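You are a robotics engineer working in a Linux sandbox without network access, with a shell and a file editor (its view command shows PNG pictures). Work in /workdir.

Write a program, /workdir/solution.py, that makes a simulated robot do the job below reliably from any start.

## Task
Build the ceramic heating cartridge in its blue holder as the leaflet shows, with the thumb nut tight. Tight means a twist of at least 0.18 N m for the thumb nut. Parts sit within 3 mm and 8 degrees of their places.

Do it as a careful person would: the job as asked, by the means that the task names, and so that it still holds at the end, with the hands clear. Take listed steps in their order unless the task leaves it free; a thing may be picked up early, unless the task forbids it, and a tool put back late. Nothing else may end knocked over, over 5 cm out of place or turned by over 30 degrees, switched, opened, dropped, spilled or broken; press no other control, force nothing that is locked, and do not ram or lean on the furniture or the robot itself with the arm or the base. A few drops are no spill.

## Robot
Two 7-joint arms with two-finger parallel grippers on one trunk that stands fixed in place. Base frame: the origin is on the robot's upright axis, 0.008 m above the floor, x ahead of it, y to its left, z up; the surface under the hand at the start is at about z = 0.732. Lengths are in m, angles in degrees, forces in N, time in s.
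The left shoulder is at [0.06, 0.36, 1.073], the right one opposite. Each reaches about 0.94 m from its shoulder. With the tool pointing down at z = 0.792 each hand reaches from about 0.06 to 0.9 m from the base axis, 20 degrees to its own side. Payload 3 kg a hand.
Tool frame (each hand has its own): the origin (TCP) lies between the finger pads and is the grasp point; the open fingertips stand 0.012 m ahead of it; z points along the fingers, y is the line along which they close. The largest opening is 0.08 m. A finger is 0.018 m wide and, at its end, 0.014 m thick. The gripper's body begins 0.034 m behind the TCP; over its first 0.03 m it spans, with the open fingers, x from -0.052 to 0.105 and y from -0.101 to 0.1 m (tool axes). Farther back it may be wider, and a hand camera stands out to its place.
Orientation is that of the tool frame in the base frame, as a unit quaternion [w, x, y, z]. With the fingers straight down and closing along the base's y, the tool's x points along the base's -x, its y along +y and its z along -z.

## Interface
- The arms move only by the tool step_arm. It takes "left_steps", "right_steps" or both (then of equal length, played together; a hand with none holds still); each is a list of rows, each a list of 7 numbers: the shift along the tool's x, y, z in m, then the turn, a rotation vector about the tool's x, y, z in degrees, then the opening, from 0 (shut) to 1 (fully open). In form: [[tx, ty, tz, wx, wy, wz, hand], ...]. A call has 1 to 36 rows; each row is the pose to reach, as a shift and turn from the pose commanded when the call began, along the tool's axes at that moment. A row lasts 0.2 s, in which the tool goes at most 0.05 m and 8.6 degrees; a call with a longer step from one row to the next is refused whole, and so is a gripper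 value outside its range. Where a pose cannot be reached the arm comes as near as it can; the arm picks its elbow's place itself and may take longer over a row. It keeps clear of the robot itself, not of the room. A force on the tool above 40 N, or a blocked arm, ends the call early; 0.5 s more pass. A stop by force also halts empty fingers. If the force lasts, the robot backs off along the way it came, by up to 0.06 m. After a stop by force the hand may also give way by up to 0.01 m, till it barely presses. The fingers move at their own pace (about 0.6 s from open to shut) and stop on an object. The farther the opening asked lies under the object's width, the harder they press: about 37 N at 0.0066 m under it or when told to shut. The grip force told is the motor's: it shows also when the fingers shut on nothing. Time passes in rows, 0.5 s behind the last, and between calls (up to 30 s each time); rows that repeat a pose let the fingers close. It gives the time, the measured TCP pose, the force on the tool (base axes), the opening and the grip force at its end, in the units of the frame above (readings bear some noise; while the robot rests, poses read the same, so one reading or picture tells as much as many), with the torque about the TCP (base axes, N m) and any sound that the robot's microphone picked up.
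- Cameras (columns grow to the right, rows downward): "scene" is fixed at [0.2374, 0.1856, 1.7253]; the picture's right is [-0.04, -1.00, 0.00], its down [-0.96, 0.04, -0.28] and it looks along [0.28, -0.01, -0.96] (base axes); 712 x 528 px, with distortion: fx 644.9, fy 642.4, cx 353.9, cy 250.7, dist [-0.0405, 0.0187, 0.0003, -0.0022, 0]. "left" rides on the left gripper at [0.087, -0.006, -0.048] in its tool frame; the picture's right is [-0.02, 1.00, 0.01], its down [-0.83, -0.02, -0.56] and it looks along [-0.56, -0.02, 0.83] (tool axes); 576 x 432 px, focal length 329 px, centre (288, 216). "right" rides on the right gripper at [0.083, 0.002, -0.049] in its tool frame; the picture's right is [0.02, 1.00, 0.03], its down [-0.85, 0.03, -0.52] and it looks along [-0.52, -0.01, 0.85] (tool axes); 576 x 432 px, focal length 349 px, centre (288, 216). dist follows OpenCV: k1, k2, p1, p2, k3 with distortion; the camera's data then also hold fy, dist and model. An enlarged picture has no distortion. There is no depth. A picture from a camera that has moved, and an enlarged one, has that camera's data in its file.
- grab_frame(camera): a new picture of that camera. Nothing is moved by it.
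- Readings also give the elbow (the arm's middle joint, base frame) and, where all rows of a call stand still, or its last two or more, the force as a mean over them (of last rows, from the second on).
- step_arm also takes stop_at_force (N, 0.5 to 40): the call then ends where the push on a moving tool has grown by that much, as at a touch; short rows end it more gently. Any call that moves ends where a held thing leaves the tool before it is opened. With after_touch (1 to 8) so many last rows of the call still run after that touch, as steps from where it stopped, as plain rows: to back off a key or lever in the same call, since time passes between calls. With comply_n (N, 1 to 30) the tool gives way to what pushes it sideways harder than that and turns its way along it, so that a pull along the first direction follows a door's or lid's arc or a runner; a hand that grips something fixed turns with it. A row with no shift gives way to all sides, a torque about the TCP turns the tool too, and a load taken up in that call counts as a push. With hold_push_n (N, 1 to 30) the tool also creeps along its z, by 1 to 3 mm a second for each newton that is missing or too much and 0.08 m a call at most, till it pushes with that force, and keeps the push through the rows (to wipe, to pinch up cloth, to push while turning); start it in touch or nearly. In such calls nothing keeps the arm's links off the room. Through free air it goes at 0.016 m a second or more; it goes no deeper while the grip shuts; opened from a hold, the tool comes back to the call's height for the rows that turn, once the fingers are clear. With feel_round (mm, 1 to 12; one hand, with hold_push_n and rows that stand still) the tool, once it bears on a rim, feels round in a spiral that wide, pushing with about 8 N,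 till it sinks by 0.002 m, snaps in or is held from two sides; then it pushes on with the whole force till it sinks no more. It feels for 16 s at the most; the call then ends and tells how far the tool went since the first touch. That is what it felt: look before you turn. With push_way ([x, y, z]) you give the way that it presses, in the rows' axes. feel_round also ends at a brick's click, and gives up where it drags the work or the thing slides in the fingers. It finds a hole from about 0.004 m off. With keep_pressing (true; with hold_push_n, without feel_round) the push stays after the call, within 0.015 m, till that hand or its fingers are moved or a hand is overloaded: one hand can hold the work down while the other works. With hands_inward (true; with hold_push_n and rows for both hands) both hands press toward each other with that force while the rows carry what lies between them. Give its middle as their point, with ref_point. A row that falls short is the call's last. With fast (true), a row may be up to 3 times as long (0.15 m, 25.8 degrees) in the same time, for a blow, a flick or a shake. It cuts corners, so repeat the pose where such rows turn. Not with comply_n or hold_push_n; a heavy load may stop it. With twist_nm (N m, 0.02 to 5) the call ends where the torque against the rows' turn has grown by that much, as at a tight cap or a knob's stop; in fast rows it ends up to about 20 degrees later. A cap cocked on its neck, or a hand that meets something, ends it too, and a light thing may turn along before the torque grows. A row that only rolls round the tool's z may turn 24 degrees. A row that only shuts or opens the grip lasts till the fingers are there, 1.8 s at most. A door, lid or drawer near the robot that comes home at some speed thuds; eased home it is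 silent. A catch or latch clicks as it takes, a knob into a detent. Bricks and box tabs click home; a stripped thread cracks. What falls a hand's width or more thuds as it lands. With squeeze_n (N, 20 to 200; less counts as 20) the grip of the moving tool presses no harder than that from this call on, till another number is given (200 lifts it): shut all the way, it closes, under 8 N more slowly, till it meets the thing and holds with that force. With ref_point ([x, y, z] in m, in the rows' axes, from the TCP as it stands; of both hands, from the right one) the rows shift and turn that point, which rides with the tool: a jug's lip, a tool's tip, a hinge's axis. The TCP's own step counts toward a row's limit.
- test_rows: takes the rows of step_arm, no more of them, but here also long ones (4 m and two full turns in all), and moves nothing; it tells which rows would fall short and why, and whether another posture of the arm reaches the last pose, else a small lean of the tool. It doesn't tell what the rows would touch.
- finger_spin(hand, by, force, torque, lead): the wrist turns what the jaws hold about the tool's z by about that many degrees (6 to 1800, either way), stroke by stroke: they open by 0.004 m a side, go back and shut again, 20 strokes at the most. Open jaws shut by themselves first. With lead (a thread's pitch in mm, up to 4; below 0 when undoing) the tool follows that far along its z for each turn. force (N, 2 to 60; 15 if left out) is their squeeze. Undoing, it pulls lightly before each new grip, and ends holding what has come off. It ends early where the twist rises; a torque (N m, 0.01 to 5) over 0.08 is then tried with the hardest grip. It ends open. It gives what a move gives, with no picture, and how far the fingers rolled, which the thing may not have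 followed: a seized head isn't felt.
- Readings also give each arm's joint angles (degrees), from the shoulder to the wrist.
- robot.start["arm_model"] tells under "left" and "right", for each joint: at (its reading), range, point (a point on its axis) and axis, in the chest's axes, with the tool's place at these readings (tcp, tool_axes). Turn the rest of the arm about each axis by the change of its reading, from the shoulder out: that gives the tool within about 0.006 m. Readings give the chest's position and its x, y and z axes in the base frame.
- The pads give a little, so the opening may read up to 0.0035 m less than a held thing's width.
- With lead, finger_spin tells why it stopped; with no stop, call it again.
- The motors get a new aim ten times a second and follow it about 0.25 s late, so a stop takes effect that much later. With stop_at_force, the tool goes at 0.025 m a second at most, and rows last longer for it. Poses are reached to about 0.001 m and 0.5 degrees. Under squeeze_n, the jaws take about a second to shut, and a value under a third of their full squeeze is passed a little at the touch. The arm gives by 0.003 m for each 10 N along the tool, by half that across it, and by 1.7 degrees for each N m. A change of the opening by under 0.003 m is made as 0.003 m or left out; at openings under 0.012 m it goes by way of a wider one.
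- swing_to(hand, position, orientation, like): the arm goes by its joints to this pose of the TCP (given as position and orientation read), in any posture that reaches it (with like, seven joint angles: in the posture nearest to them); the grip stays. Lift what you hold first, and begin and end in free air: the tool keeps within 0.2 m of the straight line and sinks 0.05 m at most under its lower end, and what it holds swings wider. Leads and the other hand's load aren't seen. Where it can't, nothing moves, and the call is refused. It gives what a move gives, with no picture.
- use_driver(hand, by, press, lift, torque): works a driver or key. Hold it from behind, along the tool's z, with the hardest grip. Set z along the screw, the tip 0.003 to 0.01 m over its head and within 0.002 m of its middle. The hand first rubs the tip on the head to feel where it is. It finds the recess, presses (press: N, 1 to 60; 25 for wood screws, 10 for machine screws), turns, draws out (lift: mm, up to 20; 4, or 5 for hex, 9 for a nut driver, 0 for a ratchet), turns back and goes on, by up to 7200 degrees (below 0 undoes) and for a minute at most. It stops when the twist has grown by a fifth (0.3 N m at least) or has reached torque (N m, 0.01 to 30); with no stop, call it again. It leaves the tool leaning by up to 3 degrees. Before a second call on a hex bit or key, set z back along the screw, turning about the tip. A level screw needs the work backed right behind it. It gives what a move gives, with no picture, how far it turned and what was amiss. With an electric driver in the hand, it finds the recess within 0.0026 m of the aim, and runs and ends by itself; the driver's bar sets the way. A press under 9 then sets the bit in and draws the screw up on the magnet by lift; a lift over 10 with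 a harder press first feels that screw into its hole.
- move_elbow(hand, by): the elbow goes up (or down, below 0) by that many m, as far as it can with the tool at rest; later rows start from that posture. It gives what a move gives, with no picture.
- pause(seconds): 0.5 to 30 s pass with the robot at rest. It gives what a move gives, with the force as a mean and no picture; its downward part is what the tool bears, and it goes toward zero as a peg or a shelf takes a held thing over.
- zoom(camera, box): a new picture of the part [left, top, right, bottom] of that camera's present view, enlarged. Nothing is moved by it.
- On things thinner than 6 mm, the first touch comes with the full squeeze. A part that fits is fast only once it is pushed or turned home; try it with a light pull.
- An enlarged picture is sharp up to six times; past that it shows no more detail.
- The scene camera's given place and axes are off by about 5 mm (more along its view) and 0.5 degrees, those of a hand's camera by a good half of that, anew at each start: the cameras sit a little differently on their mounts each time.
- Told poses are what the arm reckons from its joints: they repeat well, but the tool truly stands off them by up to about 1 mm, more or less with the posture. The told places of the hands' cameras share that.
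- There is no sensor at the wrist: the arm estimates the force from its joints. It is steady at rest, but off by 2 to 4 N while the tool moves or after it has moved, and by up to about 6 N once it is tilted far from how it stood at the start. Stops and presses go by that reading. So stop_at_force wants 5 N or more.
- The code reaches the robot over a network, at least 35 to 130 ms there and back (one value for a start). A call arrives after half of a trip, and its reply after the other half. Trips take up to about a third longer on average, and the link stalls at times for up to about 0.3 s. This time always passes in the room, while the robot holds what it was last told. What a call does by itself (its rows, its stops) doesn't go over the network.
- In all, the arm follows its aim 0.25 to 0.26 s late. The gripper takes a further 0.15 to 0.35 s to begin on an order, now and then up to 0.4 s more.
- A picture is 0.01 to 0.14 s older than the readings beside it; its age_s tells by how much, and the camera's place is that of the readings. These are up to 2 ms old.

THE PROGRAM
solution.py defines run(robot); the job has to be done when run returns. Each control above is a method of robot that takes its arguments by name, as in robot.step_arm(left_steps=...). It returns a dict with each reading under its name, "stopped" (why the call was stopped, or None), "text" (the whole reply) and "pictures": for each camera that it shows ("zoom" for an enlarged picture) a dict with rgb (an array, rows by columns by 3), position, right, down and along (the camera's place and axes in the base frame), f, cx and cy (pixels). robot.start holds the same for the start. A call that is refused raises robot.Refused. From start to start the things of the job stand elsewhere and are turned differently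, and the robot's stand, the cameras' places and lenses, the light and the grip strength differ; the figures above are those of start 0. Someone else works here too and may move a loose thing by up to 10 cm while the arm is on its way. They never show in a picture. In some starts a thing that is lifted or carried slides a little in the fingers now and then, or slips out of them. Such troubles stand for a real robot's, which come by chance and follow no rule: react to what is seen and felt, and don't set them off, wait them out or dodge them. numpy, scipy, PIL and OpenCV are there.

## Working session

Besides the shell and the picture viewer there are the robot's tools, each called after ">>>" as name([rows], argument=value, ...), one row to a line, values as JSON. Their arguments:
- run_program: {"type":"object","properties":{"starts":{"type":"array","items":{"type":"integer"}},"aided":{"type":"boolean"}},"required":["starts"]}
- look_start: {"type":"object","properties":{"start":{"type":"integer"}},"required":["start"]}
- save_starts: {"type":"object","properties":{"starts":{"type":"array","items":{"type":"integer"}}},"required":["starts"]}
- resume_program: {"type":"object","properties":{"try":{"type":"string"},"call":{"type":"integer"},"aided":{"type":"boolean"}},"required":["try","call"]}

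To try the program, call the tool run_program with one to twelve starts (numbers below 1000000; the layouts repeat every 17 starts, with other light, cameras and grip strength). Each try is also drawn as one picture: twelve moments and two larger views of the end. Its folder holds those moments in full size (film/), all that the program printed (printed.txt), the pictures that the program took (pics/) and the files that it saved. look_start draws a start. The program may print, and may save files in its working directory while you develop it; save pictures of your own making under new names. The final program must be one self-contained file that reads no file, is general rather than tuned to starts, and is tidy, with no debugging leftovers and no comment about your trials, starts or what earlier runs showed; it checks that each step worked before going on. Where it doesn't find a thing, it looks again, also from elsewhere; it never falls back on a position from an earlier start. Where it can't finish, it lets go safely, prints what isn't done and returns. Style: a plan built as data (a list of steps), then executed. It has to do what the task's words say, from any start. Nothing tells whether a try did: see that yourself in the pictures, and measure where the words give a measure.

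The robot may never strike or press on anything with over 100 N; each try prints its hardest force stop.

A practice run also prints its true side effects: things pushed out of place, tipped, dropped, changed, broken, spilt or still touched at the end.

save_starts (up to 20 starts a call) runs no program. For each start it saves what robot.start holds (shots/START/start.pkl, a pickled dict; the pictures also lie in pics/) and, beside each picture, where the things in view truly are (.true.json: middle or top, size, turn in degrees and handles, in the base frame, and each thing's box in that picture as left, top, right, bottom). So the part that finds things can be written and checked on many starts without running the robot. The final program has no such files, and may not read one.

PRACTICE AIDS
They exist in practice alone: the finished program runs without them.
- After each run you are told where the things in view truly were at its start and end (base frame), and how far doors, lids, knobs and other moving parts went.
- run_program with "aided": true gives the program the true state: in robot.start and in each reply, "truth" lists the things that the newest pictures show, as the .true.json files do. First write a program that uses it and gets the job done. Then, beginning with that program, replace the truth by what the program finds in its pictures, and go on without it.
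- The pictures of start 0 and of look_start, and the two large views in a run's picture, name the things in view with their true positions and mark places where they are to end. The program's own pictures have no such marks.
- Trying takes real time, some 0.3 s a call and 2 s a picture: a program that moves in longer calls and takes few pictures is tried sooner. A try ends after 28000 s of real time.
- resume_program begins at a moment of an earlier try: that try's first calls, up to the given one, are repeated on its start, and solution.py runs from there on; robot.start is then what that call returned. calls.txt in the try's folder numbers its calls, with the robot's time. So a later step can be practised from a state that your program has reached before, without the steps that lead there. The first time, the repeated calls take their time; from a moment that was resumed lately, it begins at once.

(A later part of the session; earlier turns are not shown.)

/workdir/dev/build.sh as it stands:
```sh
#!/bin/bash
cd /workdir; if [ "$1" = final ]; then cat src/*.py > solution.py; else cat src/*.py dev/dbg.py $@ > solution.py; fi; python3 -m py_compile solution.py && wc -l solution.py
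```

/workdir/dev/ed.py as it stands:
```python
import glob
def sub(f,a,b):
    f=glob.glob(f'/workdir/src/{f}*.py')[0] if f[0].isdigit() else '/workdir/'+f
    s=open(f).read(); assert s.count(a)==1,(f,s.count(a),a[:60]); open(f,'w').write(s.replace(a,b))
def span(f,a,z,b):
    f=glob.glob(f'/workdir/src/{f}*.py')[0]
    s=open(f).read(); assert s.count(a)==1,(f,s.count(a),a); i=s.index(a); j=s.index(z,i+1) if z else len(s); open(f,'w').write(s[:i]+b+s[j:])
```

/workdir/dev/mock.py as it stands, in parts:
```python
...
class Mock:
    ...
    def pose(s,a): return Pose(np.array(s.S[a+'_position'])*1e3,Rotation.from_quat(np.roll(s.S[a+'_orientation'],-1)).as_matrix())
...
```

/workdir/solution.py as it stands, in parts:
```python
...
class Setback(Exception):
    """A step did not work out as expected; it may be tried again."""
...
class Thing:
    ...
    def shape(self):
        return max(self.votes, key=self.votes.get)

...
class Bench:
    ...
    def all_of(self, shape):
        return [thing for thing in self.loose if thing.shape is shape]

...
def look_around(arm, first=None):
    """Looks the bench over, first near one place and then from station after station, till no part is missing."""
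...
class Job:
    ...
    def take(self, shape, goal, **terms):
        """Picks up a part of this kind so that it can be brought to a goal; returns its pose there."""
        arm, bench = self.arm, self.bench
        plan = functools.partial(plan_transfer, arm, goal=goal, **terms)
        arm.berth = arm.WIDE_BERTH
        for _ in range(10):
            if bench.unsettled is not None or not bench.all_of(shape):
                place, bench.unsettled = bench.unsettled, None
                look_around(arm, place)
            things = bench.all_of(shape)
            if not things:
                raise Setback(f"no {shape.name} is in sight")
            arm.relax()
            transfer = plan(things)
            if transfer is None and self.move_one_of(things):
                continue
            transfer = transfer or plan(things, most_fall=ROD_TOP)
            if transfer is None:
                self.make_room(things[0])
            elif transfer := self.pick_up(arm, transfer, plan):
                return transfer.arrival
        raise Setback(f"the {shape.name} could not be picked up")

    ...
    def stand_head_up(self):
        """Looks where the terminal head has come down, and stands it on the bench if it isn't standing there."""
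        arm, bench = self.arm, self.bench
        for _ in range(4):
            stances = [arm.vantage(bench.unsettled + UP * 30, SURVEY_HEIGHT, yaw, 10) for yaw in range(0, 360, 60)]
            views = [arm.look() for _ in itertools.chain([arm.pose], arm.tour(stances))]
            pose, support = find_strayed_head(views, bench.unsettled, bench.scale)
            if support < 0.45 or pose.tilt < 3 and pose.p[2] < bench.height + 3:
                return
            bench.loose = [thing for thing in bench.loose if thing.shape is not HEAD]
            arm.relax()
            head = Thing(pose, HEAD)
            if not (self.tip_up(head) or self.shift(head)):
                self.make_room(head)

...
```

>>> run_program(starts=[181,172,174,176,178,180,182,183], aided=true)

```text
start 181: the program ran to its end; ended at 214 s after 187 calls; force stops 0; side effects: none; picture: runs/061_start181/film.png
truly, at the start (base frame, m): terminal head middle [0.422, 0.539, 0.839], turned 114.0 degrees; white spacer middle [0.497, 0.499, 0.75], turned 107.0 degrees; white spacer middle [0.713, 0.515, 0.75], turned -80.0 degrees; wound segment middle [0.673, 0.02, 0.75], turned 32.0 degrees; wound segment middle [0.485, 0.37, 0.75], turned 100.0 degrees; wound segment middle [0.564, 0.236, 0.75], turned 122.0 degrees; wound segment middle [0.711, 0.372, 0.75], turned 154.0 degrees; brown end piece middle [0.649, 0.487, 0.748], turned -170.0 degrees; thick washer middle [0.569, 0.127, 0.743], turned -90.0 degrees; thumb nut middle [0.658, 0.302, 0.748], turned -2.0 degrees; copper short element middle [0.861, 0.001, 0.805], turned -79.0 degrees; round cover middle [0.81, -0.212, 0.903], turned -79.0 degrees
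truly, at the end (base frame, m): terminal head middle [0.564, 0.383, 0.847], turned 100.0 degrees; white spacer middle [0.497, 0.499, 0.75], turned 107.0 degrees; wound segment middle [0.673, 0.02, 0.75], turned 32.0 degrees; wound segment middle [0.485, 0.37, 0.75], turned 100.0 degrees; wound segment middle [0.564, 0.236, 0.75], turned 122.0 degrees; wound segment middle [0.711, 0.372, 0.75], turned 154.0 degrees; thick washer middle [0.569, 0.127, 0.743], turned -90.0 degrees; thumb nut middle [0.658, 0.302, 0.748], turned -2.0 degrees; cartridge leaflet middle [0.877, 0.327, 0.862], turned -83.0 degrees
CHAOS 257 False
Trouble with 'seat the terminal head in the holder': the terminal head is not in the fingers

start 172: the program ran to its end; ended at 303 s after 236 calls; force stops 0; side effects: none; picture: runs/061_start172/film.png
truly, at the start (base frame, m): terminal head middle [0.452, 0.193, 0.834], turned 123.0 degrees; white spacer middle [0.613, -0.2, 0.742], turned 119.0 degrees; white spacer middle [0.587, 0.015, 0.742], turned 167.0 degrees; wound segment middle [0.416, 0.141, 0.742], turned 167.0 degrees; wound segment middle [0.494, -0.156, 0.742], turned -136.0 degrees; wound segment middle [0.509, 0.124, 0.742], turned -106.0 degrees; wound segment middle [0.652, 0.436, 0.742], turned 6.0 degrees; brown end piece middle [0.691, 0.251, 0.74], turned -175.0 degrees; thick washer middle [0.691, 0.142, 0.735], turned 58.0 degrees; thumb nut middle [0.683, 0.324, 0.74], turned 81.0 degrees; copper short element middle [0.767, -0.294, 0.796], turned -99.0 degrees
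truly, at the end (base frame, m): terminal head middle [0.618, 0.165, 0.842], turned 81.0 degrees; white spacer middle [0.613, -0.2, 0.742], turned 119.0 degrees; white spacer middle [0.587, 0.015, 0.742], turned 167.0 degrees; wound segment middle [0.416, 0.141, 0.742], turned 167.0 degrees; wound segment middle [0.494, -0.156, 0.742], turned -136.0 degrees; wound segment middle [0.509, 0.124, 0.742], turned -106.0 degrees; wound segment middle [0.652, 0.436, 0.742], turned 6.0 degrees; brown end piece middle [0.691, 0.251, 0.74], turned -175.0 degrees; thick washer middle [0.691, 0.142, 0.735], turned 58.0 degrees; thumb nut middle [0.683, 0.324, 0.74], turned 81.0 degrees; round cover middle [0.647, -0.477, 0.895], turned -99.0 degrees; cartridge leaflet middle [0.939, 0.195, 0.871], turned -96.0 degrees; small boiler middle [0.657, -0.479, 0.806], turned -99.0 degrees; copper short element middle [0.767, -0.294, 0.796], turned -99.0 degrees
CHAOS 45 True
Trouble with 'seat the terminal head in the holder': the terminal head is not in the fingers
shift right None

start 174: the program ran to its end; ended at 165 s after 133 calls; force stops 0; side effects: none; picture: runs/061_start174/film.png
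truly, at the start (base frame, m): terminal head middle [0.71, 0.404, 0.832], turned -155.0 degrees; white spacer middle [0.7, 0.234, 0.745], turned 126.0 degrees; white spacer middle [0.576, 0.053, 0.745], turned 150.0 degrees; wound segment middle [0.672, 0.484, 0.745], turned -108.0 degrees; wound segment middle [0.542, 0.466, 0.745], turned -116.0 degrees; wound segment middle [0.594, -0.019, 0.745], turned 168.0 degrees; wound segment middle [0.487, 0.245, 0.745], turned 68.0 degrees; brown end piece middle [0.543, 0.361, 0.743], turned 126.0 degrees; thick washer middle [0.409, 0.075, 0.738], turned 29.0 degrees; thumb nut middle [0.723, 0.096, 0.743], turned 99.0 degrees; copper short element middle [0.814, -0.205, 0.8], turned -90.0 degrees
truly, at the end (base frame, m): terminal head middle [0.595, 0.225, 0.84], turned -90.0 degrees; wound segment middle [0.672, 0.484, 0.745], turned -108.0 degrees; wound segment middle [0.542, 0.466, 0.745], turned -116.0 degrees; wound segment middle [0.594, -0.019, 0.745], turned 168.0 degrees; wound segment middle [0.487, 0.245, 0.745], turned 68.0 degrees; brown end piece middle [0.543, 0.361, 0.743], turned 126.0 degrees; thick washer middle [0.409, 0.075, 0.738], turned 29.0 degrees; thumb nut middle [0.723, 0.096, 0.743], turned 99.0 degrees; round cover middle [0.724, -0.405, 0.901], turned -90.0 degrees; cartridge leaflet middle [0.905, 0.252, 0.876], turned -85.0 degrees; small boiler middle [0.735, -0.405, 0.81], turned -90.0 degrees
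no chaos

start 176: the program ran to its end; ended at 335 s after 244 calls; force stops 0; side effects: none; picture: runs/061_start176/film.png
truly, at the start (base frame, m): terminal head middle [0.517, 0.45, 0.836], turned 70.0 degrees; white spacer middle [0.542, 0.193, 0.746], turned -138.0 degrees; white spacer middle [0.666, 0.256, 0.746], turned 178.0 degrees; wound segment middle [0.457, 0.244, 0.746], turned -128.0 degrees; wound segment middle [0.416, 0.45, 0.746], turned -18.0 degrees; wound segment middle [0.639, 0.026, 0.746], turned -172.0 degrees; wound segment middle [0.598, 0.526, 0.746], turned -32.0 degrees; brown end piece middle [0.814, 0.124, 0.744], turned 5.0 degrees; thick washer middle [0.576, 0.084, 0.739], turned 123.0 degrees; thumb nut middle [0.711, 0.296, 0.744], turned 66.0 degrees
truly, at the end (base frame, m): terminal head middle [0.556, 0.332, 0.844], turned -75.0 degrees; white spacer middle [0.542, 0.193, 0.746], turned -138.0 degrees; white spacer middle [0.666, 0.256, 0.746], turned 178.0 degrees; wound segment middle [0.457, 0.244, 0.746], turned -128.0 degrees; wound segment middle [0.416, 0.45, 0.746], turned -18.0 degrees; wound segment middle [0.639, 0.026, 0.746], turned -172.0 degrees; wound segment middle [0.598, 0.526, 0.746], turned -32.0 degrees; brown end piece middle [0.814, 0.124, 0.744], turned 5.0 degrees; thick washer middle [0.576, 0.084, 0.739], turned 123.0 degrees; thumb nut middle [0.711, 0.296, 0.744], turned 66.0 degrees; cartridge leaflet middle [0.869, 0.421, 0.862], turned -82.0 degrees
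CHAOS 338 False
Trouble with 'seat the terminal head in the holder': the terminal head is not in the fingers
shift left [616. 412. 752. -20. -20.]

start 178: the program ran to its end; ended at 338 s after 295 calls; force stops 0; side effects: none; picture: runs/061_start178/film.png
truly, at the start (base frame, m): terminal head middle [0.567, 0.274, 0.828], turned -10.0 degrees; white spacer middle [0.462, 0.064, 0.741], turned -59.0 degrees; white spacer middle [0.63, -0.21, 0.741], turned 171.0 degrees; wound segment middle [0.564, 0.13, 0.741], turned 173.0 degrees; wound segment middle [0.725, 0.244, 0.741], turned 87.0 degrees; wound segment middle [0.698, -0.064, 0.741], turned -144.0 degrees; wound segment middle [0.791, 0.077, 0.741], turned -16.0 degrees; brown end piece middle [0.503, 0.137, 0.739], turned -27.0 degrees; thick washer middle [0.763, 0.199, 0.734], turned 50.0 degrees; thumb nut middle [0.624, -0.126, 0.739], turned 80.0 degrees; copper short element middle [0.814, -0.36, 0.796], turned -97.0 degrees; round cover middle [0.702, -0.549, 0.894], turned -97.0 degrees; small boiler middle [0.713, -0.55, 0.805], turned -97.0 degrees
truly, at the end (base frame, m): terminal head middle [0.646, 0.092, 0.836], turned -98.0 degrees; white spacer middle [0.63, -0.21, 0.741], turned 171.0 degrees; wound segment middle [0.564, 0.13, 0.741], turned 173.0 degrees; wound segment middle [0.725, 0.244, 0.741], turned 87.0 degrees; wound segment middle [0.698, -0.064, 0.741], turned -144.0 degrees; wound segment middle [0.791, 0.077, 0.741], turned -16.0 degrees; thick washer middle [0.763, 0.199, 0.734], turned 50.0 degrees; thumb nut middle [0.624, -0.126, 0.739], turned 80.0 degrees; round cover middle [0.702, -0.549, 0.894], turned -97.0 degrees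; cartridge leaflet middle [0.968, 0.07, 0.871], turned -96.0 degrees; small boiler middle [0.713, -0.55, 0.805], turned -97.0 degrees
CHAOS 207 False
Trouble with 'seat the terminal head in the holder': the terminal head is not in the fingers
shift left [484. 249. 750.  34.  -0.]
Trouble with 'seat the terminal head in the holder': the terminal head is not in the fingers

start 180: the program ran to its end; ended at 346 s after 264 calls; force stops 0; side effects: none; picture: runs/061_start180/film.png
truly, at the start (base frame, m): terminal head middle [0.327, 0.345, 0.857], turned 43.0 degrees; white spacer middle [0.34, 0.171, 0.761], turned -93.0 degrees; white spacer middle [0.595, 0.025, 0.761], turned -44.0 degrees; wound segment middle [0.452, 0.422, 0.761], turned -14.0 degrees; wound segment middle [0.542, 0.398, 0.761], turned 109.0 degrees; wound segment middle [0.668, 0.505, 0.761], turned -81.0 degrees; wound segment middle [0.594, 0.339, 0.761], turned -16.0 degrees; brown end piece middle [0.483, -0.058, 0.759], turned -3.0 degrees; thick washer middle [0.625, 0.298, 0.753], turned 131.0 degrees; thumb nut middle [0.561, -0.059, 0.759], turned -102.0 degrees; cartridge leaflet middle [0.813, 0.122, 0.879], turned -92.0 degrees; copper short element middle [0.769, -0.181, 0.815], turned -85.0 degrees; round cover middle [0.699, -0.388, 0.914], turned -85.0 degrees
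truly, at the end (base frame, m): terminal head middle [0.51, 0.227, 0.866], turned 95.0 degrees; white spacer middle [0.34, 0.171, 0.761], turned -93.0 degrees; white spacer middle [0.595, 0.025, 0.761], turned -44.0 degrees; wound segment middle [0.452, 0.422, 0.761], turned -14.0 degrees; wound segment middle [0.542, 0.398, 0.761], turned 109.0 degrees; wound segment middle [0.668, 0.505, 0.761], turned -81.0 degrees; wound segment middle [0.594, 0.339, 0.761], turned -16.0 degrees; brown end piece middle [0.483, -0.058, 0.759], turned -3.0 degrees; thick washer middle [0.625, 0.298, 0.753], turned 131.0 degrees; thumb nut middle [0.561, -0.059, 0.759], turned -102.0 degrees; round cover middle [0.699, -0.388, 0.914], turned -85.0 degrees; cartridge leaflet middle [0.813, 0.122, 0.879], turned -92.0 degrees; small boiler middle [0.709, -0.387, 0.824], turned -85.0 degrees
CHAOS 239 False
Trouble with 'seat the terminal head in the holder': the terminal head is not in the fingers
shift left None
shift right [251. 251. 769.  52. -10.]

start 182: the program ran to its end; ended at 326 s after 235 calls; force stops 0; side effects: none; picture: runs/061_start182/film.png
truly, at the start (base frame, m): terminal head middle [0.372, 0.215, 0.834], turned -98.0 degrees; white spacer middle [0.405, 0.459, 0.747], turned 175.0 degrees; white spacer middle [0.443, 0.265, 0.747], turned 124.0 degrees; wound segment middle [0.636, -0.08, 0.747], turned -40.0 degrees; wound segment middle [0.445, 0.035, 0.747], turned -50.0 degrees; wound segment middle [0.537, 0.356, 0.747], turned 90.0 degrees; wound segment middle [0.533, 0.096, 0.747], turned 56.0 degrees; brown end piece middle [0.445, 0.34, 0.745], turned -16.0 degrees; thick washer middle [0.611, 0.261, 0.74], turned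 -85.0 degrees; thumb nut middle [0.542, -0.012, 0.745], turned -121.0 degrees; copper short element middle [0.772, -0.187, 0.802], turned -85.0 degrees; cartridge leaflet middle [0.796, 0.313, 0.869], turned -83.0 degrees
truly, at the end (base frame, m): terminal head middle [0.512, 0.221, 0.841], turned -85.0 degrees; white spacer middle [0.405, 0.459, 0.747], turned 175.0 degrees; white spacer middle [0.443, 0.265, 0.747], turned 124.0 degrees; wound segment middle [0.636, -0.08, 0.747], turned -40.0 degrees; wound segment middle [0.445, 0.035, 0.747], turned -50.0 degrees; wound segment middle [0.537, 0.356, 0.747], turned 90.0 degrees; wound segment middle [0.533, 0.096, 0.747], turned 56.0 degrees; brown end piece middle [0.445, 0.34, 0.745], turned -16.0 degrees; thick washer middle [0.611, 0.261, 0.74], turned -85.0 degrees; thumb nut middle [0.542, -0.012, 0.745], turned -121.0 degrees; round cover middle [0.702, -0.394, 0.901], turned -85.0 degrees; cartridge leaflet middle [0.796, 0.313, 0.869], turned -83.0 degrees; small boiler middle [0.713, -0.393, 0.812], turned -85.0 degrees
CHAOS 252 True
Trouble with 'seat the terminal head in the holder': the terminal head is not in the fingers
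shift right [353. 142. 760.  77.  -0.]

start 183: the program ran to its end; ended at 380 s after 356 calls; force stops 0; side effects: none; picture: runs/061_start183/film.png
truly, at the start (base frame, m): terminal head middle [0.668, 0.412, 0.854], turned -24.0 degrees; white spacer middle [0.502, 0.449, 0.758], turned -9.0 degrees; white spacer middle [0.42, -0.065, 0.758], turned -78.0 degrees; wound segment middle [0.423, 0.307, 0.758], turned -152.0 degrees; wound segment middle [0.713, 0.312, 0.758], turned -154.0 degrees; wound segment middle [0.634, 0.154, 0.758], turned 147.0 degrees; wound segment middle [0.568, -0.091, 0.758], turned 123.0 degrees; brown end piece middle [0.442, 0.168, 0.756], turned -11.0 degrees; thick washer middle [0.451, 0.03, 0.751], turned -61.0 degrees; thumb nut middle [0.416, 0.221, 0.756], turned 103.0 degrees; copper short element middle [0.765, -0.197, 0.811], turned -91.0 degrees; round cover middle [0.672, -0.395, 0.908], turned -91.0 degrees; small boiler middle [0.682, -0.396, 0.82], turned -91.0 degrees; cartridge leaflet middle [0.867, 0.162, 0.889], turned -86.0 degrees
truly, at the end (base frame, m): terminal head middle [0.553, 0.237, 0.862], turned -91.0 degrees; white spacer middle [0.42, -0.065, 0.758], turned -78.0 degrees; wound segment middle [0.423, 0.307, 0.758], turned -152.0 degrees; wound segment middle [0.713, 0.312, 0.758], turned -154.0 degrees; wound segment middle [0.634, 0.154, 0.758], turned 147.0 degrees; wound segment middle [0.568, -0.091, 0.758], turned 123.0 degrees; brown end piece middle [0.442, 0.168, 0.756], turned -11.0 degrees; thick washer middle [0.451, 0.03, 0.751], turned -61.0 degrees; thumb nut middle [0.416, 0.221, 0.756], turned 103.0 degrees; round cover middle [0.672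, -0.395, 0.908], turned -91.0 degrees; small boiler middle [0.682, -0.396, 0.82], turned -91.0 degrees; cartridge leaflet middle [0.867, 0.162, 0.889], turned -86.0 degrees
CHAOS 275 False
Trouble with 'seat the terminal head in the holder': the terminal head is not in the fingers
shift left [666. 275. 767.  98.  -0.]
```

```bash
cd /workdir && for s in 181 172 176 178 180 182 183; do echo == $s; grep -n "find_strayed_head\|PLAN_SHIFT\|RAISING_ARC (\|PRINT\|thud\|stopped in" runs/061_start$s/log.txt | sed -n '5,$p' | cut -c1-230; done
```

```text
== 181
167:PRINT CHAOS 257 False [135s]
168:PRINT Trouble with 'seat the terminal head in the holder': the terminal head is not in the fingers [135s]
178:  fit#104 find_strayed_head terminal head <[425.61 538.61 738.87] yaw -67.5 tilt 0.1> sup 0.86 moved [-0.14  0.92 -1.4 ] [0.86, 0.68, 0.86, 0.68, 0.16, 0.14]
211:#182 t=209.5 l step_arm n=9 {'stop_at_force': 6} p=[564.5 384.1 937.1] yaw 108.9 lean 15.4 w=5.4 g=44.3 F=[-1.6 -0.8  0.5] M=0.05 q=[-23   4  18 137  23  38  85] stopped in row 9 (left hand): the force on the tool changed by a
212:#183 t=210.8 l step_arm n=2 {'stop_at_force': 6} p=[564.4 383.3 937. ] yaw 108.8 lean 15.0 w=5.4 g=44.0 F=[-1.  -1.1  1.8] M=0.04 q=[-23   4  18 137  22  38  86] stopped in row 2 (left hand): the force on the tool changed by a
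216:PRINT Done: seat the terminal head in the holder [198s]
== 172
163:PRINT CHAOS 45 True [127s]
164:PRINT Trouble with 'seat the terminal head in the holder': the terminal head is not in the fingers [127s]
175:  fit#100 find_strayed_head terminal head <[482.9  213.1  754.14] yaw -48.1 tilt 96.0> sup 0.70 moved [ -9.11 -11.05  10.28] [0.27, 0.27, 0.34, 0.35, 0.58, 0.7]
178:  PLAN_SHIFT ('right', None) (0.1s)
179:PRINT shift right None [160s]
186:  fit#101 find_strayed_head terminal head <[482.5  213.11 753.49] yaw 128.5 tilt 95.8> sup 0.70 moved [ 39.07 115.87  12.75] [0.17, 0.16, 0.33, 0.33, 0.59, 0.7]
187:  RAISING_ARC (array([ 600.5 ,  326.36,  745.33, -136.18,  -10.  ]), array([ 458.41,  189.99,  939.53, -136.18,   85.83])) (0.2s)
196:#165 t=227.8 l step_arm n=7 {'stop_at_force': 6} p=[442.4  17.7 899.7] yaw -136.4 lean 85.8 w=25.9 g=39.9 F=[-4.7 -2.6  4.8] M=0.11 q=[131  76 -69 124 -13  55 -62] stopped in row 5 (left hand): the force on the tool changed by
213:  fit#102 find_strayed_head terminal head <[456.83  30.09 729.22] yaw 133.4 tilt 0.0> sup 0.80 moved [ 0.69 -0.06 -2.15] [0.8, 0.63, 0.8, 0.63, 0.18, 0.18]
257:PRINT Done: seat the terminal head in the holder [286s]
== 176
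163:PRINT CHAOS 338 False [144s]
164:PRINT Trouble with 'seat the terminal head in the holder': the terminal head is not in the fingers [144s]
172:  fit#102 find_strayed_head terminal head <[545.7  437.97 759.94] yaw -115.9 tilt 96.2> sup 0.75 moved [-33.74  29.93   8.16] [0.18, 0.17, 0.22, 0.2, 0.61, 0.75]
174:  RAISING_ARC (array([647.02, 581.12, 750.32, -84.14, -10.  ]), array([666.58, 390.47, 944.09, -84.14,  86.2 ])) (0.2s)
175:  PLAN_SHIFT ('left', (array([616.17, 412.05, 751.79, -20.2 , -20.  ]), <[663.37 421.78 760.75] yaw 0.2 tilt 96.2>)) (0.6s)
176:PRINT shift left [616. 412. 752. -20. -20.] [172s]
185:#152 t=202.6 l step_arm n=7 {'stop_at_force': 6} p=[655.9 496.7 751.1] yaw 95.9 lean -20.0 w=25.5 g=40.2 F=[-1.7  1.6 -1. ] M=-0.09 q=[  7  43 -17 111 -18  28 105] stopped in row 7 (left hand): the force on the tool changed by
194:  fit#103 find_strayed_head terminal head <[664.02 422.16 760.15] yaw -174.9 tilt 96.2> sup 0.71 moved [-111.64  -99.35   13.34] [0.25, 0.19, 0.26, 0.25, 0.57, 0.71]
195:  RAISING_ARC (array([646.47, 581.36, 750.86,  96.29,  15.  ]), array([667.6 , 389.67, 943.36,  96.29, -81.22])) (0.2s)
205:#176 t=263.2 l step_arm n=7 {'stop_at_force': 6} p=[663.5 414.8 894.8] yaw 96.2 lean -81.4 w=25.3 g=40.3 F=[-3.3  0.9  0.6] M=-0.11 q=[ 70  86 -72 101   1  64 106] stopped in row 7 (left hand): the force on the tool changed by
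222:  fit#104 find_strayed_head terminal head <[662.79 422.15 734.6 ] yaw 6.1 tilt 0.0> sup 0.75 moved [ 0.14  0.03 -0.12] [0.75, 0.58, 0.75, 0.59, 0.21, 0.18]
258:#239 t=330.2 l step_arm n=9 {'stop_at_force': 6} p=[555.3 332.5 933. ] yaw -82.5 lean -0.1 w=5.5 g=39.7 F=[ 0.   1.  -0.3] M=0.04 q=[ -5   3   8 137  -1  39 -79] stopped in row 9 (left hand): the force on the tool changed by a
259:#240 t=331.7 l step_arm n=2 {'stop_at_force': 6} p=[555.4 332.7 933. ] yaw -82.5 lean -0.1 w=5.5 g=40.1 F=[ 0.1  1.5 -0.4] M=0.13 q=[ -5   3   8 137  -1  39 -79] stopped in row 2 (left hand): the force on the tool changed by a
263:PRINT Done: seat the terminal head in the holder [318s]
== 178
182:PRINT CHAOS 207 False [151s]
183:PRINT Trouble with 'seat the terminal head in the holder': the terminal head is not in the fingers [151s]
193:  fit#120 find_strayed_head terminal head <[520.64 274.05 752.23] yaw -145.8 tilt 93.3> sup 0.69 moved [11.02 -4.71 13.  ] [0.23, 0.19, 0.36, 0.25, 0.69, 0.51]
195:  RAISING_ARC (array([526.36, 342.13, 748.03, -72.62,  -0.  ]), array([562.38, 227.05, 875.14, -72.62,  93.31])) (0.2s)
196:  PLAN_SHIFT ('left', (array([484.25, 249.31, 749.68,  34.21,  -0.  ]), <[555.57 248.8  753.7 ] yaw 107.3 tilt 93.3>)) (0.6s)
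197:PRINT shift left [484. 249. 750.  34.  -0.] [174s]
216:  fit#121 find_strayed_head terminal head <[555.47 249.35 752.4 ] yaw 107.6 tilt 93.4> sup 0.68 moved [ 59.19  47.57 -27.25] [0.09, 0.1, 0.14, 0.16, 0.68, 0.55]
217:  RAISING_ARC (array([525.94, 342.57, 746.58, -72.42,  -0.  ]), array([562.37, 227.59, 873.84, -72.42,  93.4 ])) (0.3s)
226:#195 t=254.4 l step_arm n=7 {'stop_at_force': 6} p=[607.2 310.2 829.2] yaw -72.4 lean 92.9 w=4.7 g=34.4 F=[-0.4 -1.1  2.3] M=0.42 q=[ 50  70 -35  80 -32 103 -44] stopped in row 7 (left hand): the force on the tool changed by a
234:  fit#122 find_strayed_head terminal head <[607.28 312.76 727.13] yaw -69.7 tilt 0.2> sup 0.70 moved [ 1.47  1.64 -1.69] [0.7, 0.57, 0.64, 0.56, 0.18, 0.15]
262:#235 t=291.0 l step_arm n=4  p=[606.3 311.3 956.6] yaw 0.3 lean -0.1 w=0.0 g=26.3 F=[ 0.2 -2.1 -0.3] M=0.07 q=[ 18   9 -13 126   3  46   3] stopped in row 4 (left hand): the held thing left the tool; the commanded pose is now 
263:PRINT Trouble with 'seat the terminal head in the holder': the terminal head is not in the fingers [282s]
269:  fit#143 find_strayed_head terminal head <[606.53 311.71 729.05] yaw -71.3 tilt 0.1> sup 0.86 moved [1.12 0.01 1.19] [0.86, 0.71, 0.86, 0.71, 0.18, 0.15]
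311:#290 t=333.2 l step_arm n=9 {'stop_at_force': 6} p=[645.4  92.4 924.3] yaw -24.1 lean -9.6 w=5.5 g=33.6 F=[ 0.  -1.6  1.1] M=0.18 q=[ 29  22  -5 114   3  34  -2] stopped in row 9 (left hand): the force on the tool changed by a
312:#291 t=334.6 l step_arm n=2 {'stop_at_force': 6} p=[645.1  93.3 924.1] yaw -24.6 lean -9.8 w=5.5 g=34.1 F=[ 0.1 -1.8  1.8] M=0.13 q=[ 29  22  -4 114   3  34  -2] stopped in row 2 (left hand): the force on the tool changed by a
316:PRINT Done: seat the terminal head in the holder [337s]
== 180
171:PRINT CHAOS 239 False [151s]
172:PRINT Trouble with 'seat the terminal head in the holder': the terminal head is not in the fingers [151s]
176:  fit#105 find_strayed_head terminal head <[300.55 315.33 765.93] yaw 52.0 tilt 87.6> sup 0.55 moved [34.96 43.93 13.18] [0.48, 0.36, 0.33, 0.28, 0.55, 0.48]
178:  PLAN_SHIFT ('left', None) (0.1s)
179:PRINT shift left None [158s]
181:  RAISING_ARC (array([ 356.39, -114.22,  781.72, -126.66,   45.  ]), array([ 491.51,   67.3 ,  998.12, -126.66,  -42.63])) (0.2s)
182:  PLAN_SHIFT ('right', (array([250.64, 251.32, 769.29,  52.06, -10.  ]), <[477.87  48.97 773.31] yaw 53.3 tilt 87.6>)) (0.4s)
183:PRINT shift right [251. 251. 769.  52. -10.] [160s]
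204:  fit#106 find_strayed_head terminal head <[477.8   51.81 773.49] yaw -126.2 tilt 90.5> sup 0.69 moved [19.93 59.12 13.  ] [0.22, 0.16, 0.46, 0.41, 0.69, 0.59]
205:  RAISING_ARC (array([ 357.44, -112.42,  771.76, -126.24,   45.  ]), array([ 492.01,   71.19,  998.29, -126.24,  -45.49])) (0.2s)
214:#177 t=273.2 l step_arm n=7 {'stop_at_force': 6} p=[477.9  49.4 953. ] yaw -126.4 lean -45.5 w=6.0 g=36.8 F=[2.9 0.9 0.9] M=0.11 q=[  20   12    4  125   49   66 -133] stopped in row 7 (left hand): the force on the tool change
223:  fit#107 find_strayed_head terminal head <[475.94  48.41 749.16] yaw -127.1 tilt 0.1> sup 0.85 moved [ 0.37  0.06 -2.82] [0.85, 0.65, 0.85, 0.65, 0.27, 0.24]
286:#259 t=340.3 l step_arm n=9 {'stop_at_force': 6} p=[509.6 228.9 961.5] yaw 72.8 lean 0.2 w=6.0 g=36.9 F=[-0.4 -1.7 -0.2] M=0.14 q=[ 27  -4 -11 142  -1  42  90] stopped in row 9 (left hand): the force on the tool changed by as 
287:#260 t=341.8 l step_arm n=3 {'stop_at_force': 6} p=[509.1 228.9 961.6] yaw 72.3 lean 0.3 w=6.0 g=37.2 F=[ 0.3 -1.4 -2.4] M=0.07 q=[ 27  -4 -10 142  -1  42  89] stopped in row 3 (left hand): the force on the tool changed by as 
291:PRINT Done: seat the terminal head in the holder [323s]
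== 182
160:PRINT CHAOS 252 True [133s]
161:PRINT Trouble with 'seat the terminal head in the holder': the terminal head is not in the fingers [133s]
170:  fit#98 find_strayed_head terminal head <[363.28 184.81 762.57] yaw 76.7 tilt 93.8> sup 0.68 moved [24.25 30.93 12.06] [0.23, 0.19, 0.31, 0.28, 0.68, 0.55]
176:  RAISING_ARC (array([ 297.52,  -97.11,  754.45, -104.64,   45.  ]), array([ 350.81,  106.87,  967.74, -104.64,  -48.77])) (0.2s)
177:  PLAN_SHIFT ('right', (array([353.18, 142.24, 759.68,  76.65,  -0.  ]), <[343.73  79.75 761.29] yaw 75.4 tilt 93.8>)) (1.2s)
178:PRINT shift right [353. 142. 760.  77.  -0.] [165s]
187:#150 t=204.1 r step_arm n=7 {'stop_at_force': 6} p=[332.6  37.1 759.4] yaw 75.5 lean -0.2 w=4.3 g=39.9 F=[0.3 0.1 0.2] M=-0.11 q=[ 50  27   5 138  -8  15 -14] stopped in row 7 (right hand): the force on the tool changed by as 
196:  fit#99 find_strayed_head terminal head <[341.64  78.96 762.41] yaw -104.5 tilt 93.6> sup 0.69 moved [-74.99 -58.81   6.01] [0.17, 0.16, 0.39, 0.34, 0.69, 0.55]
197:  RAISING_ARC (array([ 295.76,  -98.01,  754.45, -104.54,   45.  ]), array([ 348.26,  104.47,  968.97, -104.54,  -48.61])) (0.3s)
216:  fit#100 find_strayed_head terminal head <[617.72 130.82 739.26] yaw -104.7 tilt 0.4> sup 0.73 moved [-0.94  0.73 -1.09] [0.73, 0.55, 0.73, 0.55, 0.24, 0.21]
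255:#230 t=321.1 l step_arm n=9 {'stop_at_force': 6} p=[512.4 222.4 930.1] yaw 81.2 lean 0.4 w=5.4 g=39.6 F=[0.  0.2 0.2] M=0.04 q=[ 35   0 -18 142   1  38  98] stopped in row 9 (left hand): the force on the tool changed by as muc
256:#231 t=322.3 l step_arm n=2 {'stop_at_force': 6} p=[511.8 222.8 930.1] yaw 80.6 lean 0.1 w=5.4 g=40.6 F=[0.8 0.2 0.5] M=0.13 q=[ 35   0 -18 142   0  38  97] stopped in row 2 (left hand): the force on the tool changed by as muc
260:PRINT Done: seat the terminal head in the holder [305s]
== 183
260:PRINT CHAOS 275 False [217s]
261:PRINT Trouble with 'seat the terminal head in the holder': the terminal head is not in the fingers [217s]
270:  fit#185 find_strayed_head terminal head <[652.43 371.05 773.49] yaw 158.0 tilt 93.8> sup 0.49 moved [-120.77    1.72   20.94] [0.21, 0.21, 0.34, 0.32, 0.45, 0.49]
273:  RAISING_ARC (array([558.68, 469.58, 763.83, -60.24,  -0.  ]), array([635.17, 335.78, 922.96, -60.24,  93.82])) (0.3s)
274:  PLAN_SHIFT ('left', (array([666.36, 275.41, 767.04,  98.29,  -0.  ]), <[622.64 357.71 772.43] yaw -0.5 tilt 93.8>)) (1.1s)
275:PRINT shift left [666. 275. 767.  98.  -0.] [243s]
285:#255 t=254.4 l step_arm n=7 {'stop_at_force': 6} p=[574.2 441.7 769.8] yaw -60.3 lean -0.1 w=27.5 g=27.3 F=[-0.6  0.7 -3.3] M=-0.14 q=[  2  29  -9 131  13  21 -79] stopped in row 7 (left hand): the force on the tool changed by
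295:  fit#186 find_strayed_head terminal head <[622.61 355.91 768.93] yaw 41.8 tilt 89.3> sup 0.48 moved [ 35.47 -61.21  18.5 ] [0.13, 0.12, 0.29, 0.32, 0.41, 0.48]
296:  RAISING_ARC (array([557.86, 467.66, 770.5 , -59.91,  -0.  ]), array([634.33, 335.67, 919.41, -59.91,  89.3 ])) (0.5s)
318:  fit#187 find_strayed_head terminal head <[527.76 100.18 748.51] yaw 177.9 tilt 0.5> sup 0.53 moved [0.26 0.86 0.88] [0.53, 0.44, 0.53, 0.44, 0.15, 0.15]
367:#351 t=375.3 l step_arm n=9 {'stop_at_force': 6} p=[551.8 235.6 955.9] yaw -91.3 lean 0.1 w=6.1 g=27.4 F=[-0.1  0.7 -2.6] M=-0.06 q=[ 30   2 -16 134   1  43 -78] stopped in row 9 (left hand): the force on the tool changed by a
368:#352 t=376.5 l step_arm n=3 {'stop_at_force': 6} p=[552.2 235.9 955.9] yaw -90.6 lean 0.1 w=6.1 g=26.8 F=[ 0.1  0.9 -2.9] M=-0.04 q=[ 30   2 -16 134   1  43 -77] stopped in row 3 (left hand): the force on the tool changed by a
372:PRINT Done: seat the terminal head in the holder [382s]
```

View /workdir/runs/061_start180/film.png

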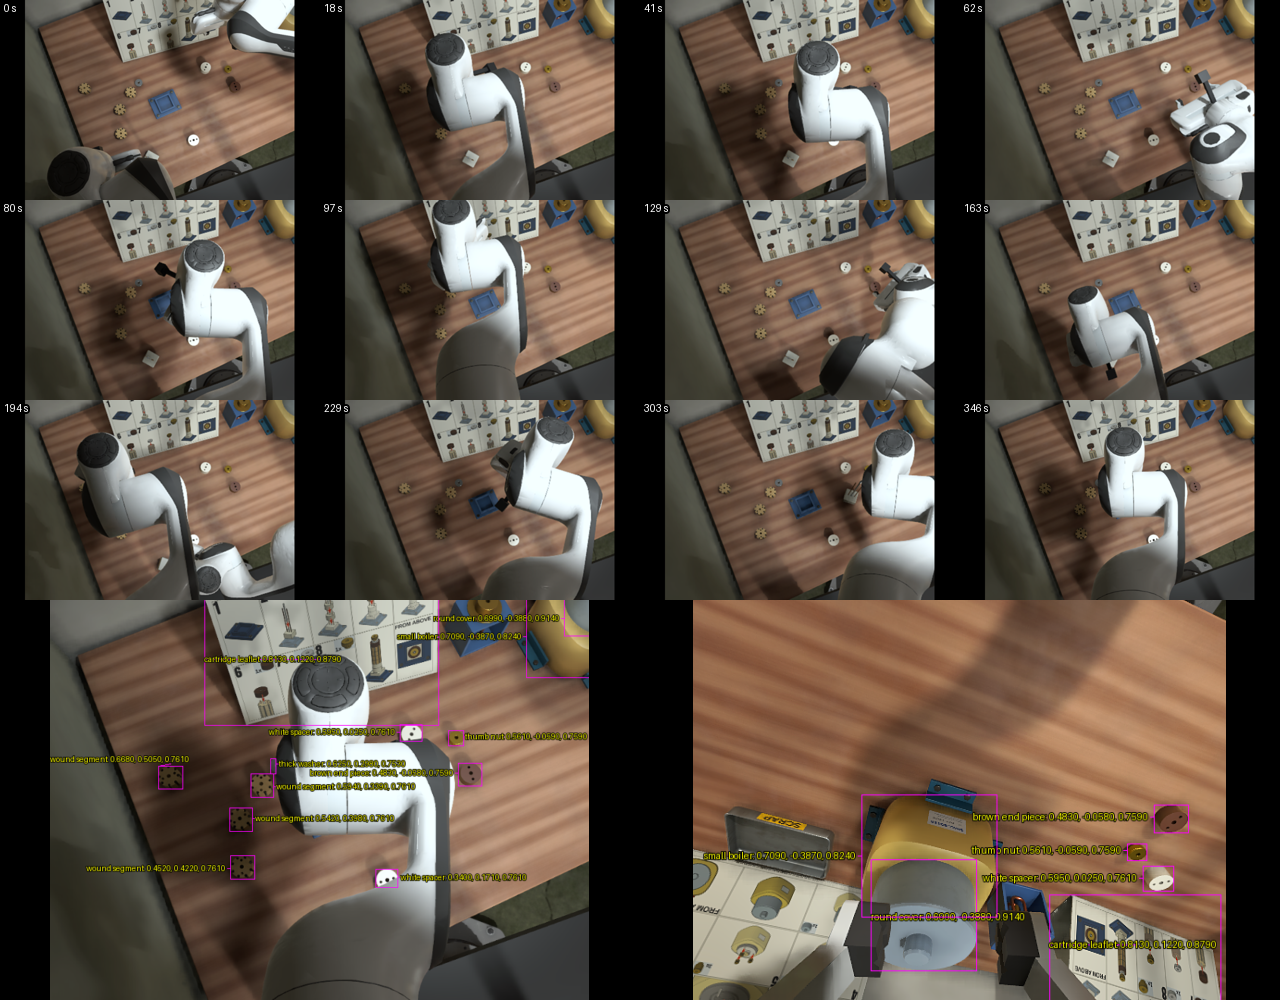

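```bash
cd /workdir && cat > /tmp/e3.py <<'E'
exec(open('/workdir/dev/ed.py').read())
sub('70','''                place, bench.unsettled = bench.unsettled, None
                look_around(arm, place)
            things = bench.all_of(shape)
            if not things:
                raise Setback(f"no {shape.name} is in sight")
''','''                look_around(arm, bench.unsettled)
            things = bench.all_of(shape)
            if not things:
                raise Setback(f"no {shape.name} is in sight")
            bench.unsettled = None
''')
sub('70','if support < 0.45 or pose.tilt < 3','if support < 0.42 or pose.tilt < 3')
E
python3 /tmp/e3.py && dev/build.sh final && awk 'length>120' solution.py | wc -l; OMP_NUM_THREADS=1 timeout 250 python3 dev/evraise2.py 7 8 9 10 23,5 12,5 | grep -v " ok2 0 "; OMP_NUM_THREADS=1 timeout 320 python3 dev/mock.py 0 1 2>&1 | cut -c1-170
```

```text
2100 solution.py
0
(12, 5) [449. 217. 738.] dist 415 rel dir -163 wall 348 ok3 0 9s
(13, 8) [605. 232. 750.] dist 560 rel dir -30 wall 359 neither hand can get at the terminal hea 0 5s
(22, 8) [750. 352. 754.] dist 690 rel dir -59 wall 163 last resort 0 3s
(24, 9) [737. 326. 747.] dist 677 rel dir 12 wall 69 neither hand can get at the terminal hea 0 2s
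(18, 10) [326. 533. 740.] dist 317 rel dir 157 wall 94 neither hand can get at the terminal hea 0 3s
(26, 10) [420. 205. 749.] dist 392 rel dir -131 wall 384 last resort 0 1s
Counter({'ok1': 40, 'ok2': 24, 'neither hand can get at the terminal hea': 3, 'last resort': 2, 'ok3': 1})
(11, 0) ter0 whi45 whi45 wou45 wou0 wou15 wou-10 bro15 thi0 thu15 rows 907 bad 0 7s
(10, 0) ter30 whi45 whi45 wou45 wou0 wou0 wou-20 bro0 thi15 thu0 rows 907 bad 0 8s
(13, 0) ter0 whi45 whi45 wou45 wou45 wou15 wou15 bro0 thi0 thu0 rows 933 bad 0 7s
(12, 0) ter15 whi45 >Lwhi0 >Lwhi0 whi45 wou45 wou0 wou0 wou-10 bro15 thi15 thu0 rows 924 bad 0 8s
(14, 0) ter0 whi45 whi45 wou45 wou0 wou0 wou0 bro30 thi15 thu0 rows 849 bad 0 6s
(15, 0) ter0 whi45 whi45 wou45 wou0 wou0 wou15 bro15 thi15 thu0 rows 904 bad 0 9s
(16, 0) ter0 whi45 whi45 wou45 wou0 wou0 >Rwou-10 >Rwou-10 wou0 bro-20 thi0 thu0 rows 990 bad 0 10s
(17, 0) ter0 whi45 whi45 wou45 wou0 wou0 wou-20 bro0 thi15 thu15 rows 896 bad 0 8s
(19, 0) ter0 whi45 whi45 wou45 wou0 wou0 wou0 bro-20 thi30 thu0 rows 911 bad 0 6s
(18, 0) ter0 whi45 >Lwhi30 >Lwhi30 whi45 wou45 wou0 wou0 wou0 bro0 thi0 thu30 rows 1014 bad 0 7s
(21, 0) ter0 whi45 whi45 wou45 wou0 wou0 wou0 bro0 thi0 thu0 rows 867 bad 0 6s
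(20, 0) ter0 whi45 whi45 wou45 wou0 wou0 wou15 bro15 >Lthi-20 >Lthi-20 thi0 thu0 rows 931 bad 0 8s
(22, 0) ter0 whi45 whi45 wou45 wou0 wou0 wou15 bro0 thi0 thu0 rows 848 bad 0 6s
(23, 0) ter0 whi45 whi45 wou45 wou0 wou0 wou-10 bro-10 thi0 thu15 rows 903 bad 0 8s
(25, 0) ter0 whi45 whi45 wou45 wou0 wou0 >Lwou45 >Lwou45 wou0 bro0 thi0 thu0 rows 947 bad 0 9s
(26, 0) ter0 whi45 whi45 wou45 wou45 wou0 wou0 bro-10 thi0 thu0 rows 968 bad 0 6s
(10, 1) ter30 whi45 whi45 wou45 wou0 wou0 wou-10 bro0 thi15 thu0 rows 922 bad 0 6s
(11, 1) ter0 whi45 whi45 wou45 wou0 wou0 wou0 bro0 thi0 thu0 rows 896 bad 0 6s
(24, 0) ter0 >Lwhi30 >Lwhi30 whi45 >Rwhi0 >Rwhi0 whi45 wou45 wou0 wou-20 wou-10 bro0 thi0 thu0 rows 1127 bad 0 33s
(12, 1) ter15 whi45 whi45 wou45 wou0 wou0 wou0 bro0 thi30 thu0 rows 848 bad 0 7s
(13, 1) ter0 whi45 whi45 wou45 wou0 wou0 wou0 bro0 thi0 thu0 rows 899 bad 0 7s
(14, 1) ter0 whi45 whi45 wou45 wou0 wou0 wou0 bro15 thi30 thu0 rows 856 bad 0 7s
(15, 1) ter0 whi45 whi45 wou45 wou0 wou0 wou0 bro0 thi15 thu0 rows 886 bad 0 12s
(16, 1) ter0 whi45 whi45 wou45 wou0 wou15 wou-20 bro-10 thi0 thu0 rows 840 bad 0 7s
(18, 1) ter0 whi45 >Lwhi15 >Lwhi15 whi45 wou45 wou0 wou0 wou0 bro0 thi45 thu0 rows 996 bad 0 8s
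(17, 1) ter0 whi45 whi45 wou45 wou0 wou-10 wou-20 bro-10 >Rthi45 >Rthi45 thi0 thu15 rows 1012 bad 0 12s
(19, 1) ter0 whi45 whi45 wou45 wou0 wou0 wou0 bro-20 thi30 thu0 rows 896 bad 0 6s
(21, 1) ter0 whi45 >Lwhi0 >Lwhi0 whi45 wou45 wou0 wou0 wou0 bro0 thi0 thu0 rows 966 bad 0 9s
(20, 1) ter0 whi45 whi45 wou45 wou0 wou0 >Lthu15 >Lthu15 >Lbro30 >Lbro30 wou15 bro0 thi15 thu0 rows 1079 bad 0 16s
(22, 1) ter0 whi45 whi45 wou45 wou0 wou0 wou0 bro0 thi0 thu15 rows 871 bad 0 6s
(23, 1) ter0 whi45 whi45 wou45 wou0 wou0 wou0 bro-10 thi0 thu15 rows 882 bad 0 6s
(25, 1) ter0 whi45 whi45 wou45 wou0 wou-20 wou30 bro-20 thi30 thu30 rows 904 bad 0 10s
(24, 1) ter-20 >Rwhi0 >Rwhi0 whi45 FAIL neither hand can get at the white spacer [([149.0, 4.0], [786.0, 30.0])] rows 327 bad 0 21s
(26, 1) ter0 whi45 whi45 wou45 wou0 wou0 wou-10 bro-10 thi0 thu0 rows 906 bad 0 6s
```

```bash
cd /workdir && dev/build.sh && sed -n '/^def rod_grasps/,/^def awkwardness/p' solution.py
```

```text
2188 solution.py
def rod_grasps(pose, levels, bench):
    """The tool poses in which the fingers could take a strayed head at these levels of its rod."""
    yaw, bulk = bearing(pose.R[:, 2]), bench.bulk(HEAD, pose)[:, :3]
    for level, turn, lean in itertools.product(levels, (0, 180), LEANS):
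        x, y, z = pose.place(UP * level * bench.scale)
        grasp = Pose.of([x, y, max(z, bench.height + fingertip_depth(lean) + 1.5), yaw + turn, lean])
        if z > bench.height + 6 and box_gaps(hand_boxes(0)[4:], grasp.local(bulk)).min() > 6:
            yield grasp


def raising_arc(arm, pose, most_swivel=180):
    """The stances in which the hand takes a strayed head by its rod and tips it up over its block's edge, or None.

    On the way the head may swivel round to suit the arm. As it comes upright it is lifted, so that its
    underside doesn't bear on the holder or on a part.
    """
    bench, hinge = arm.bench, heading(bearing(pose.R[:, 2]) - 90)
    edge = pose.p + np.cross(pose.R[:, 2], hinge) * BLOCK_HALF * bench.scale
    holds = list(rod_grasps(pose, RAISING_LEVELS, bench))
    costs = np.array([40 * bench.tries_like(grasp.stance) - pose.local(grasp.p)[2] for grasp in holds])
    for swivel in sorted(range(-most_swivel, most_swivel + 1, 45), key=abs) if holds else ():
        arcs = np.array([[grasp.turned(hinge * pose.tilt * share, edge).turned(UP * swivel * share, edge).stance
                          + RISE * HOVER * share ** 4 for share in np.linspace(0, 1, 33)] for grasp in holds])
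        stops = [arm.raised(arcs[:, 0] + RISE * HOVER, bench.travel_height), arcs[:, 0] + RISE * HOVER,
                 *arcs.swapaxes(0, 1)[::4], arcs[:, -1] - RISE * HOVER]
        free = arm.rehearse([(stop, approach_opening(HEAD, bench.scale), None) for stop in stops], bench.height) > 1
        if free.any():
            return arcs[np.argmin(np.where(free, costs + abs(arcs[..., 4]).max(axis=1), np.inf))]
    return None


def plan_shift(arm, head, raiser):
    """A way to lift a lying head near its balance point and lay it where an arm can tip it up, or None."""
    bench, pose, obstacles = arm.bench, head.pose, arm.bench.obstacles()
    opening = approach_opening(HEAD, bench.scale)

    def room(*stances):
        return arm.rehearse([(stance + RISE * lift, opening, None) for stance in stances for lift in (HOVER, 0, HOVER)])

    holds = np.array([grasp.stance for grasp in rod_grasps(pose, CARRYING_LEVELS, bench)])
    holds = holds[room(holds) > 1]
    places = [place for place in free_places(bench, {arm, raiser}) if len(holds) and apart(place, pose.p) > 20]
    for place, across in itertools.product(places, (-90, 90, -120, 120, -60, 60)):
        turn = bearing(place - raiser.linkage.shoulder) + across - bearing(pose.R[:, 2])
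        arrival = resting(HEAD, place, rotation(UP * turn) @ pose.R, bench.scale)
        ends = arrival.place(np.outer([0, ROD_TOP], UP) * bench.scale)
        if min(passing_gap(*ends, obstacles), *bench.from_edges(ends)) > 20:
            rooms = room(holds, np.array([(arrival @ pose.inverse() @ Pose.of(hold)).stance for hold in holds]))
            if rooms.max() > 1 and raising_arc(raiser, arrival, most_swivel=0) is not None:
                return Transfer(head, holds[np.argmax(np.minimum(rooms, 10) - abs(holds[:, 4]) / 50)], arrival)
    return None


def awkwardness(arm, thing, grasp):
```

>>> run_program(starts=[181,173])

```text
start 181: the program ran to its end; ended at 684 s after 429 calls; force stops 0; side effects: none; picture: runs/062_start181/film.png
truly, at the start (base frame, m): terminal head middle [0.422, 0.539, 0.839], turned 114.0 degrees; white spacer middle [0.497, 0.499, 0.75], turned 107.0 degrees; white spacer middle [0.713, 0.515, 0.75], turned -80.0 degrees; wound segment middle [0.673, 0.02, 0.75], turned 32.0 degrees; wound segment middle [0.485, 0.37, 0.75], turned 100.0 degrees; wound segment middle [0.564, 0.236, 0.75], turned 122.0 degrees; wound segment middle [0.711, 0.372, 0.75], turned 154.0 degrees; brown end piece middle [0.649, 0.487, 0.748], turned -170.0 degrees; thick washer middle [0.569, 0.127, 0.743], turned -90.0 degrees; thumb nut middle [0.658, 0.302, 0.748], turned -2.0 degrees; copper short element middle [0.861, 0.001, 0.805], turned -79.0 degrees; round cover middle [0.81, -0.212, 0.903], turned -79.0 degrees
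truly, at the end (base frame, m): terminal head middle [0.565, 0.383, 0.847], turned 99.0 degrees; white spacer middle [0.564, 0.383, 0.786], turned 99.0 degrees; brown end piece middle [0.565, 0.383, 0.915], turned 99.0 degrees; thick washer middle [0.565, 0.383, 0.928], turned -92.0 degrees; thumb nut middle [0.565, 0.383, 0.941], turned -157.0 degrees
The thumb nut withstands 0.41 N m.

start 173: the program ran to its end; ended at 724 s after 507 calls; force stops 0; side effects: none; picture: runs/062_start173/film.png
truly, at the start (base frame, m): terminal head middle [0.639, 0.379, 0.841], turned -13.0 degrees; white spacer middle [0.454, 0.081, 0.756], turned -14.0 degrees; white spacer middle [0.691, 0.321, 0.756], turned 24.0 degrees; wound segment middle [0.449, 0.169, 0.756], turned -91.0 degrees; wound segment middle [0.576, -0.037, 0.756], turned 111.0 degrees; wound segment middle [0.717, 0.091, 0.756], turned -148.0 degrees; wound segment middle [0.739, 0.005, 0.756], turned -53.0 degrees; brown end piece middle [0.741, 0.231, 0.755], turned -18.0 degrees; thick washer middle [0.676, 0.184, 0.75], turned -59.0 degrees; thumb nut middle [0.661, 0.074, 0.755], turned -155.0 degrees
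truly, at the end (base frame, m): terminal head middle [0.611, 0.169, 0.848], turned -96.0 degrees; white spacer middle [0.611, 0.168, 0.79], turned -96.0 degrees; white spacer middle [0.611, 0.168, 0.811], turned 84.0 degrees; wound segment middle [0.612, 0.169, 0.852], turned -96.0 degrees; wound segment middle [0.611, 0.169, 0.832], turned 86.0 degrees; wound segment middle [0.611, 0.169, 0.894], turned -96.0 degrees; wound segment middle [0.611, 0.168, 0.873], turned -96.0 degrees; brown end piece middle [0.611, 0.168, 0.913], turned -96.0 degrees; thick washer middle [0.611, 0.168, 0.925], turned -63.0 degrees; thumb nut middle [0.611, 0.169, 0.937], turned -80.0 degrees; round cover middle [0.701, -0.468, 0.919], turned -94.0 degrees; small boiler middle [0.712, -0.469, 0.825], turned -94.0 degrees
Trouble with 'put a white spacer on the rod': the left arm was stopped on its way: stopped in row 6 (left hand): the held thing left the tool; the commanded pose is now the measured one
Trouble with 'put a brown end piece on the rod': the left arm was stopped on its way: stopped in row 4 (left hand): the held thing left the tool; the commanded pose is now the measured one
The thumb nut withstands 0.41 N m.
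```

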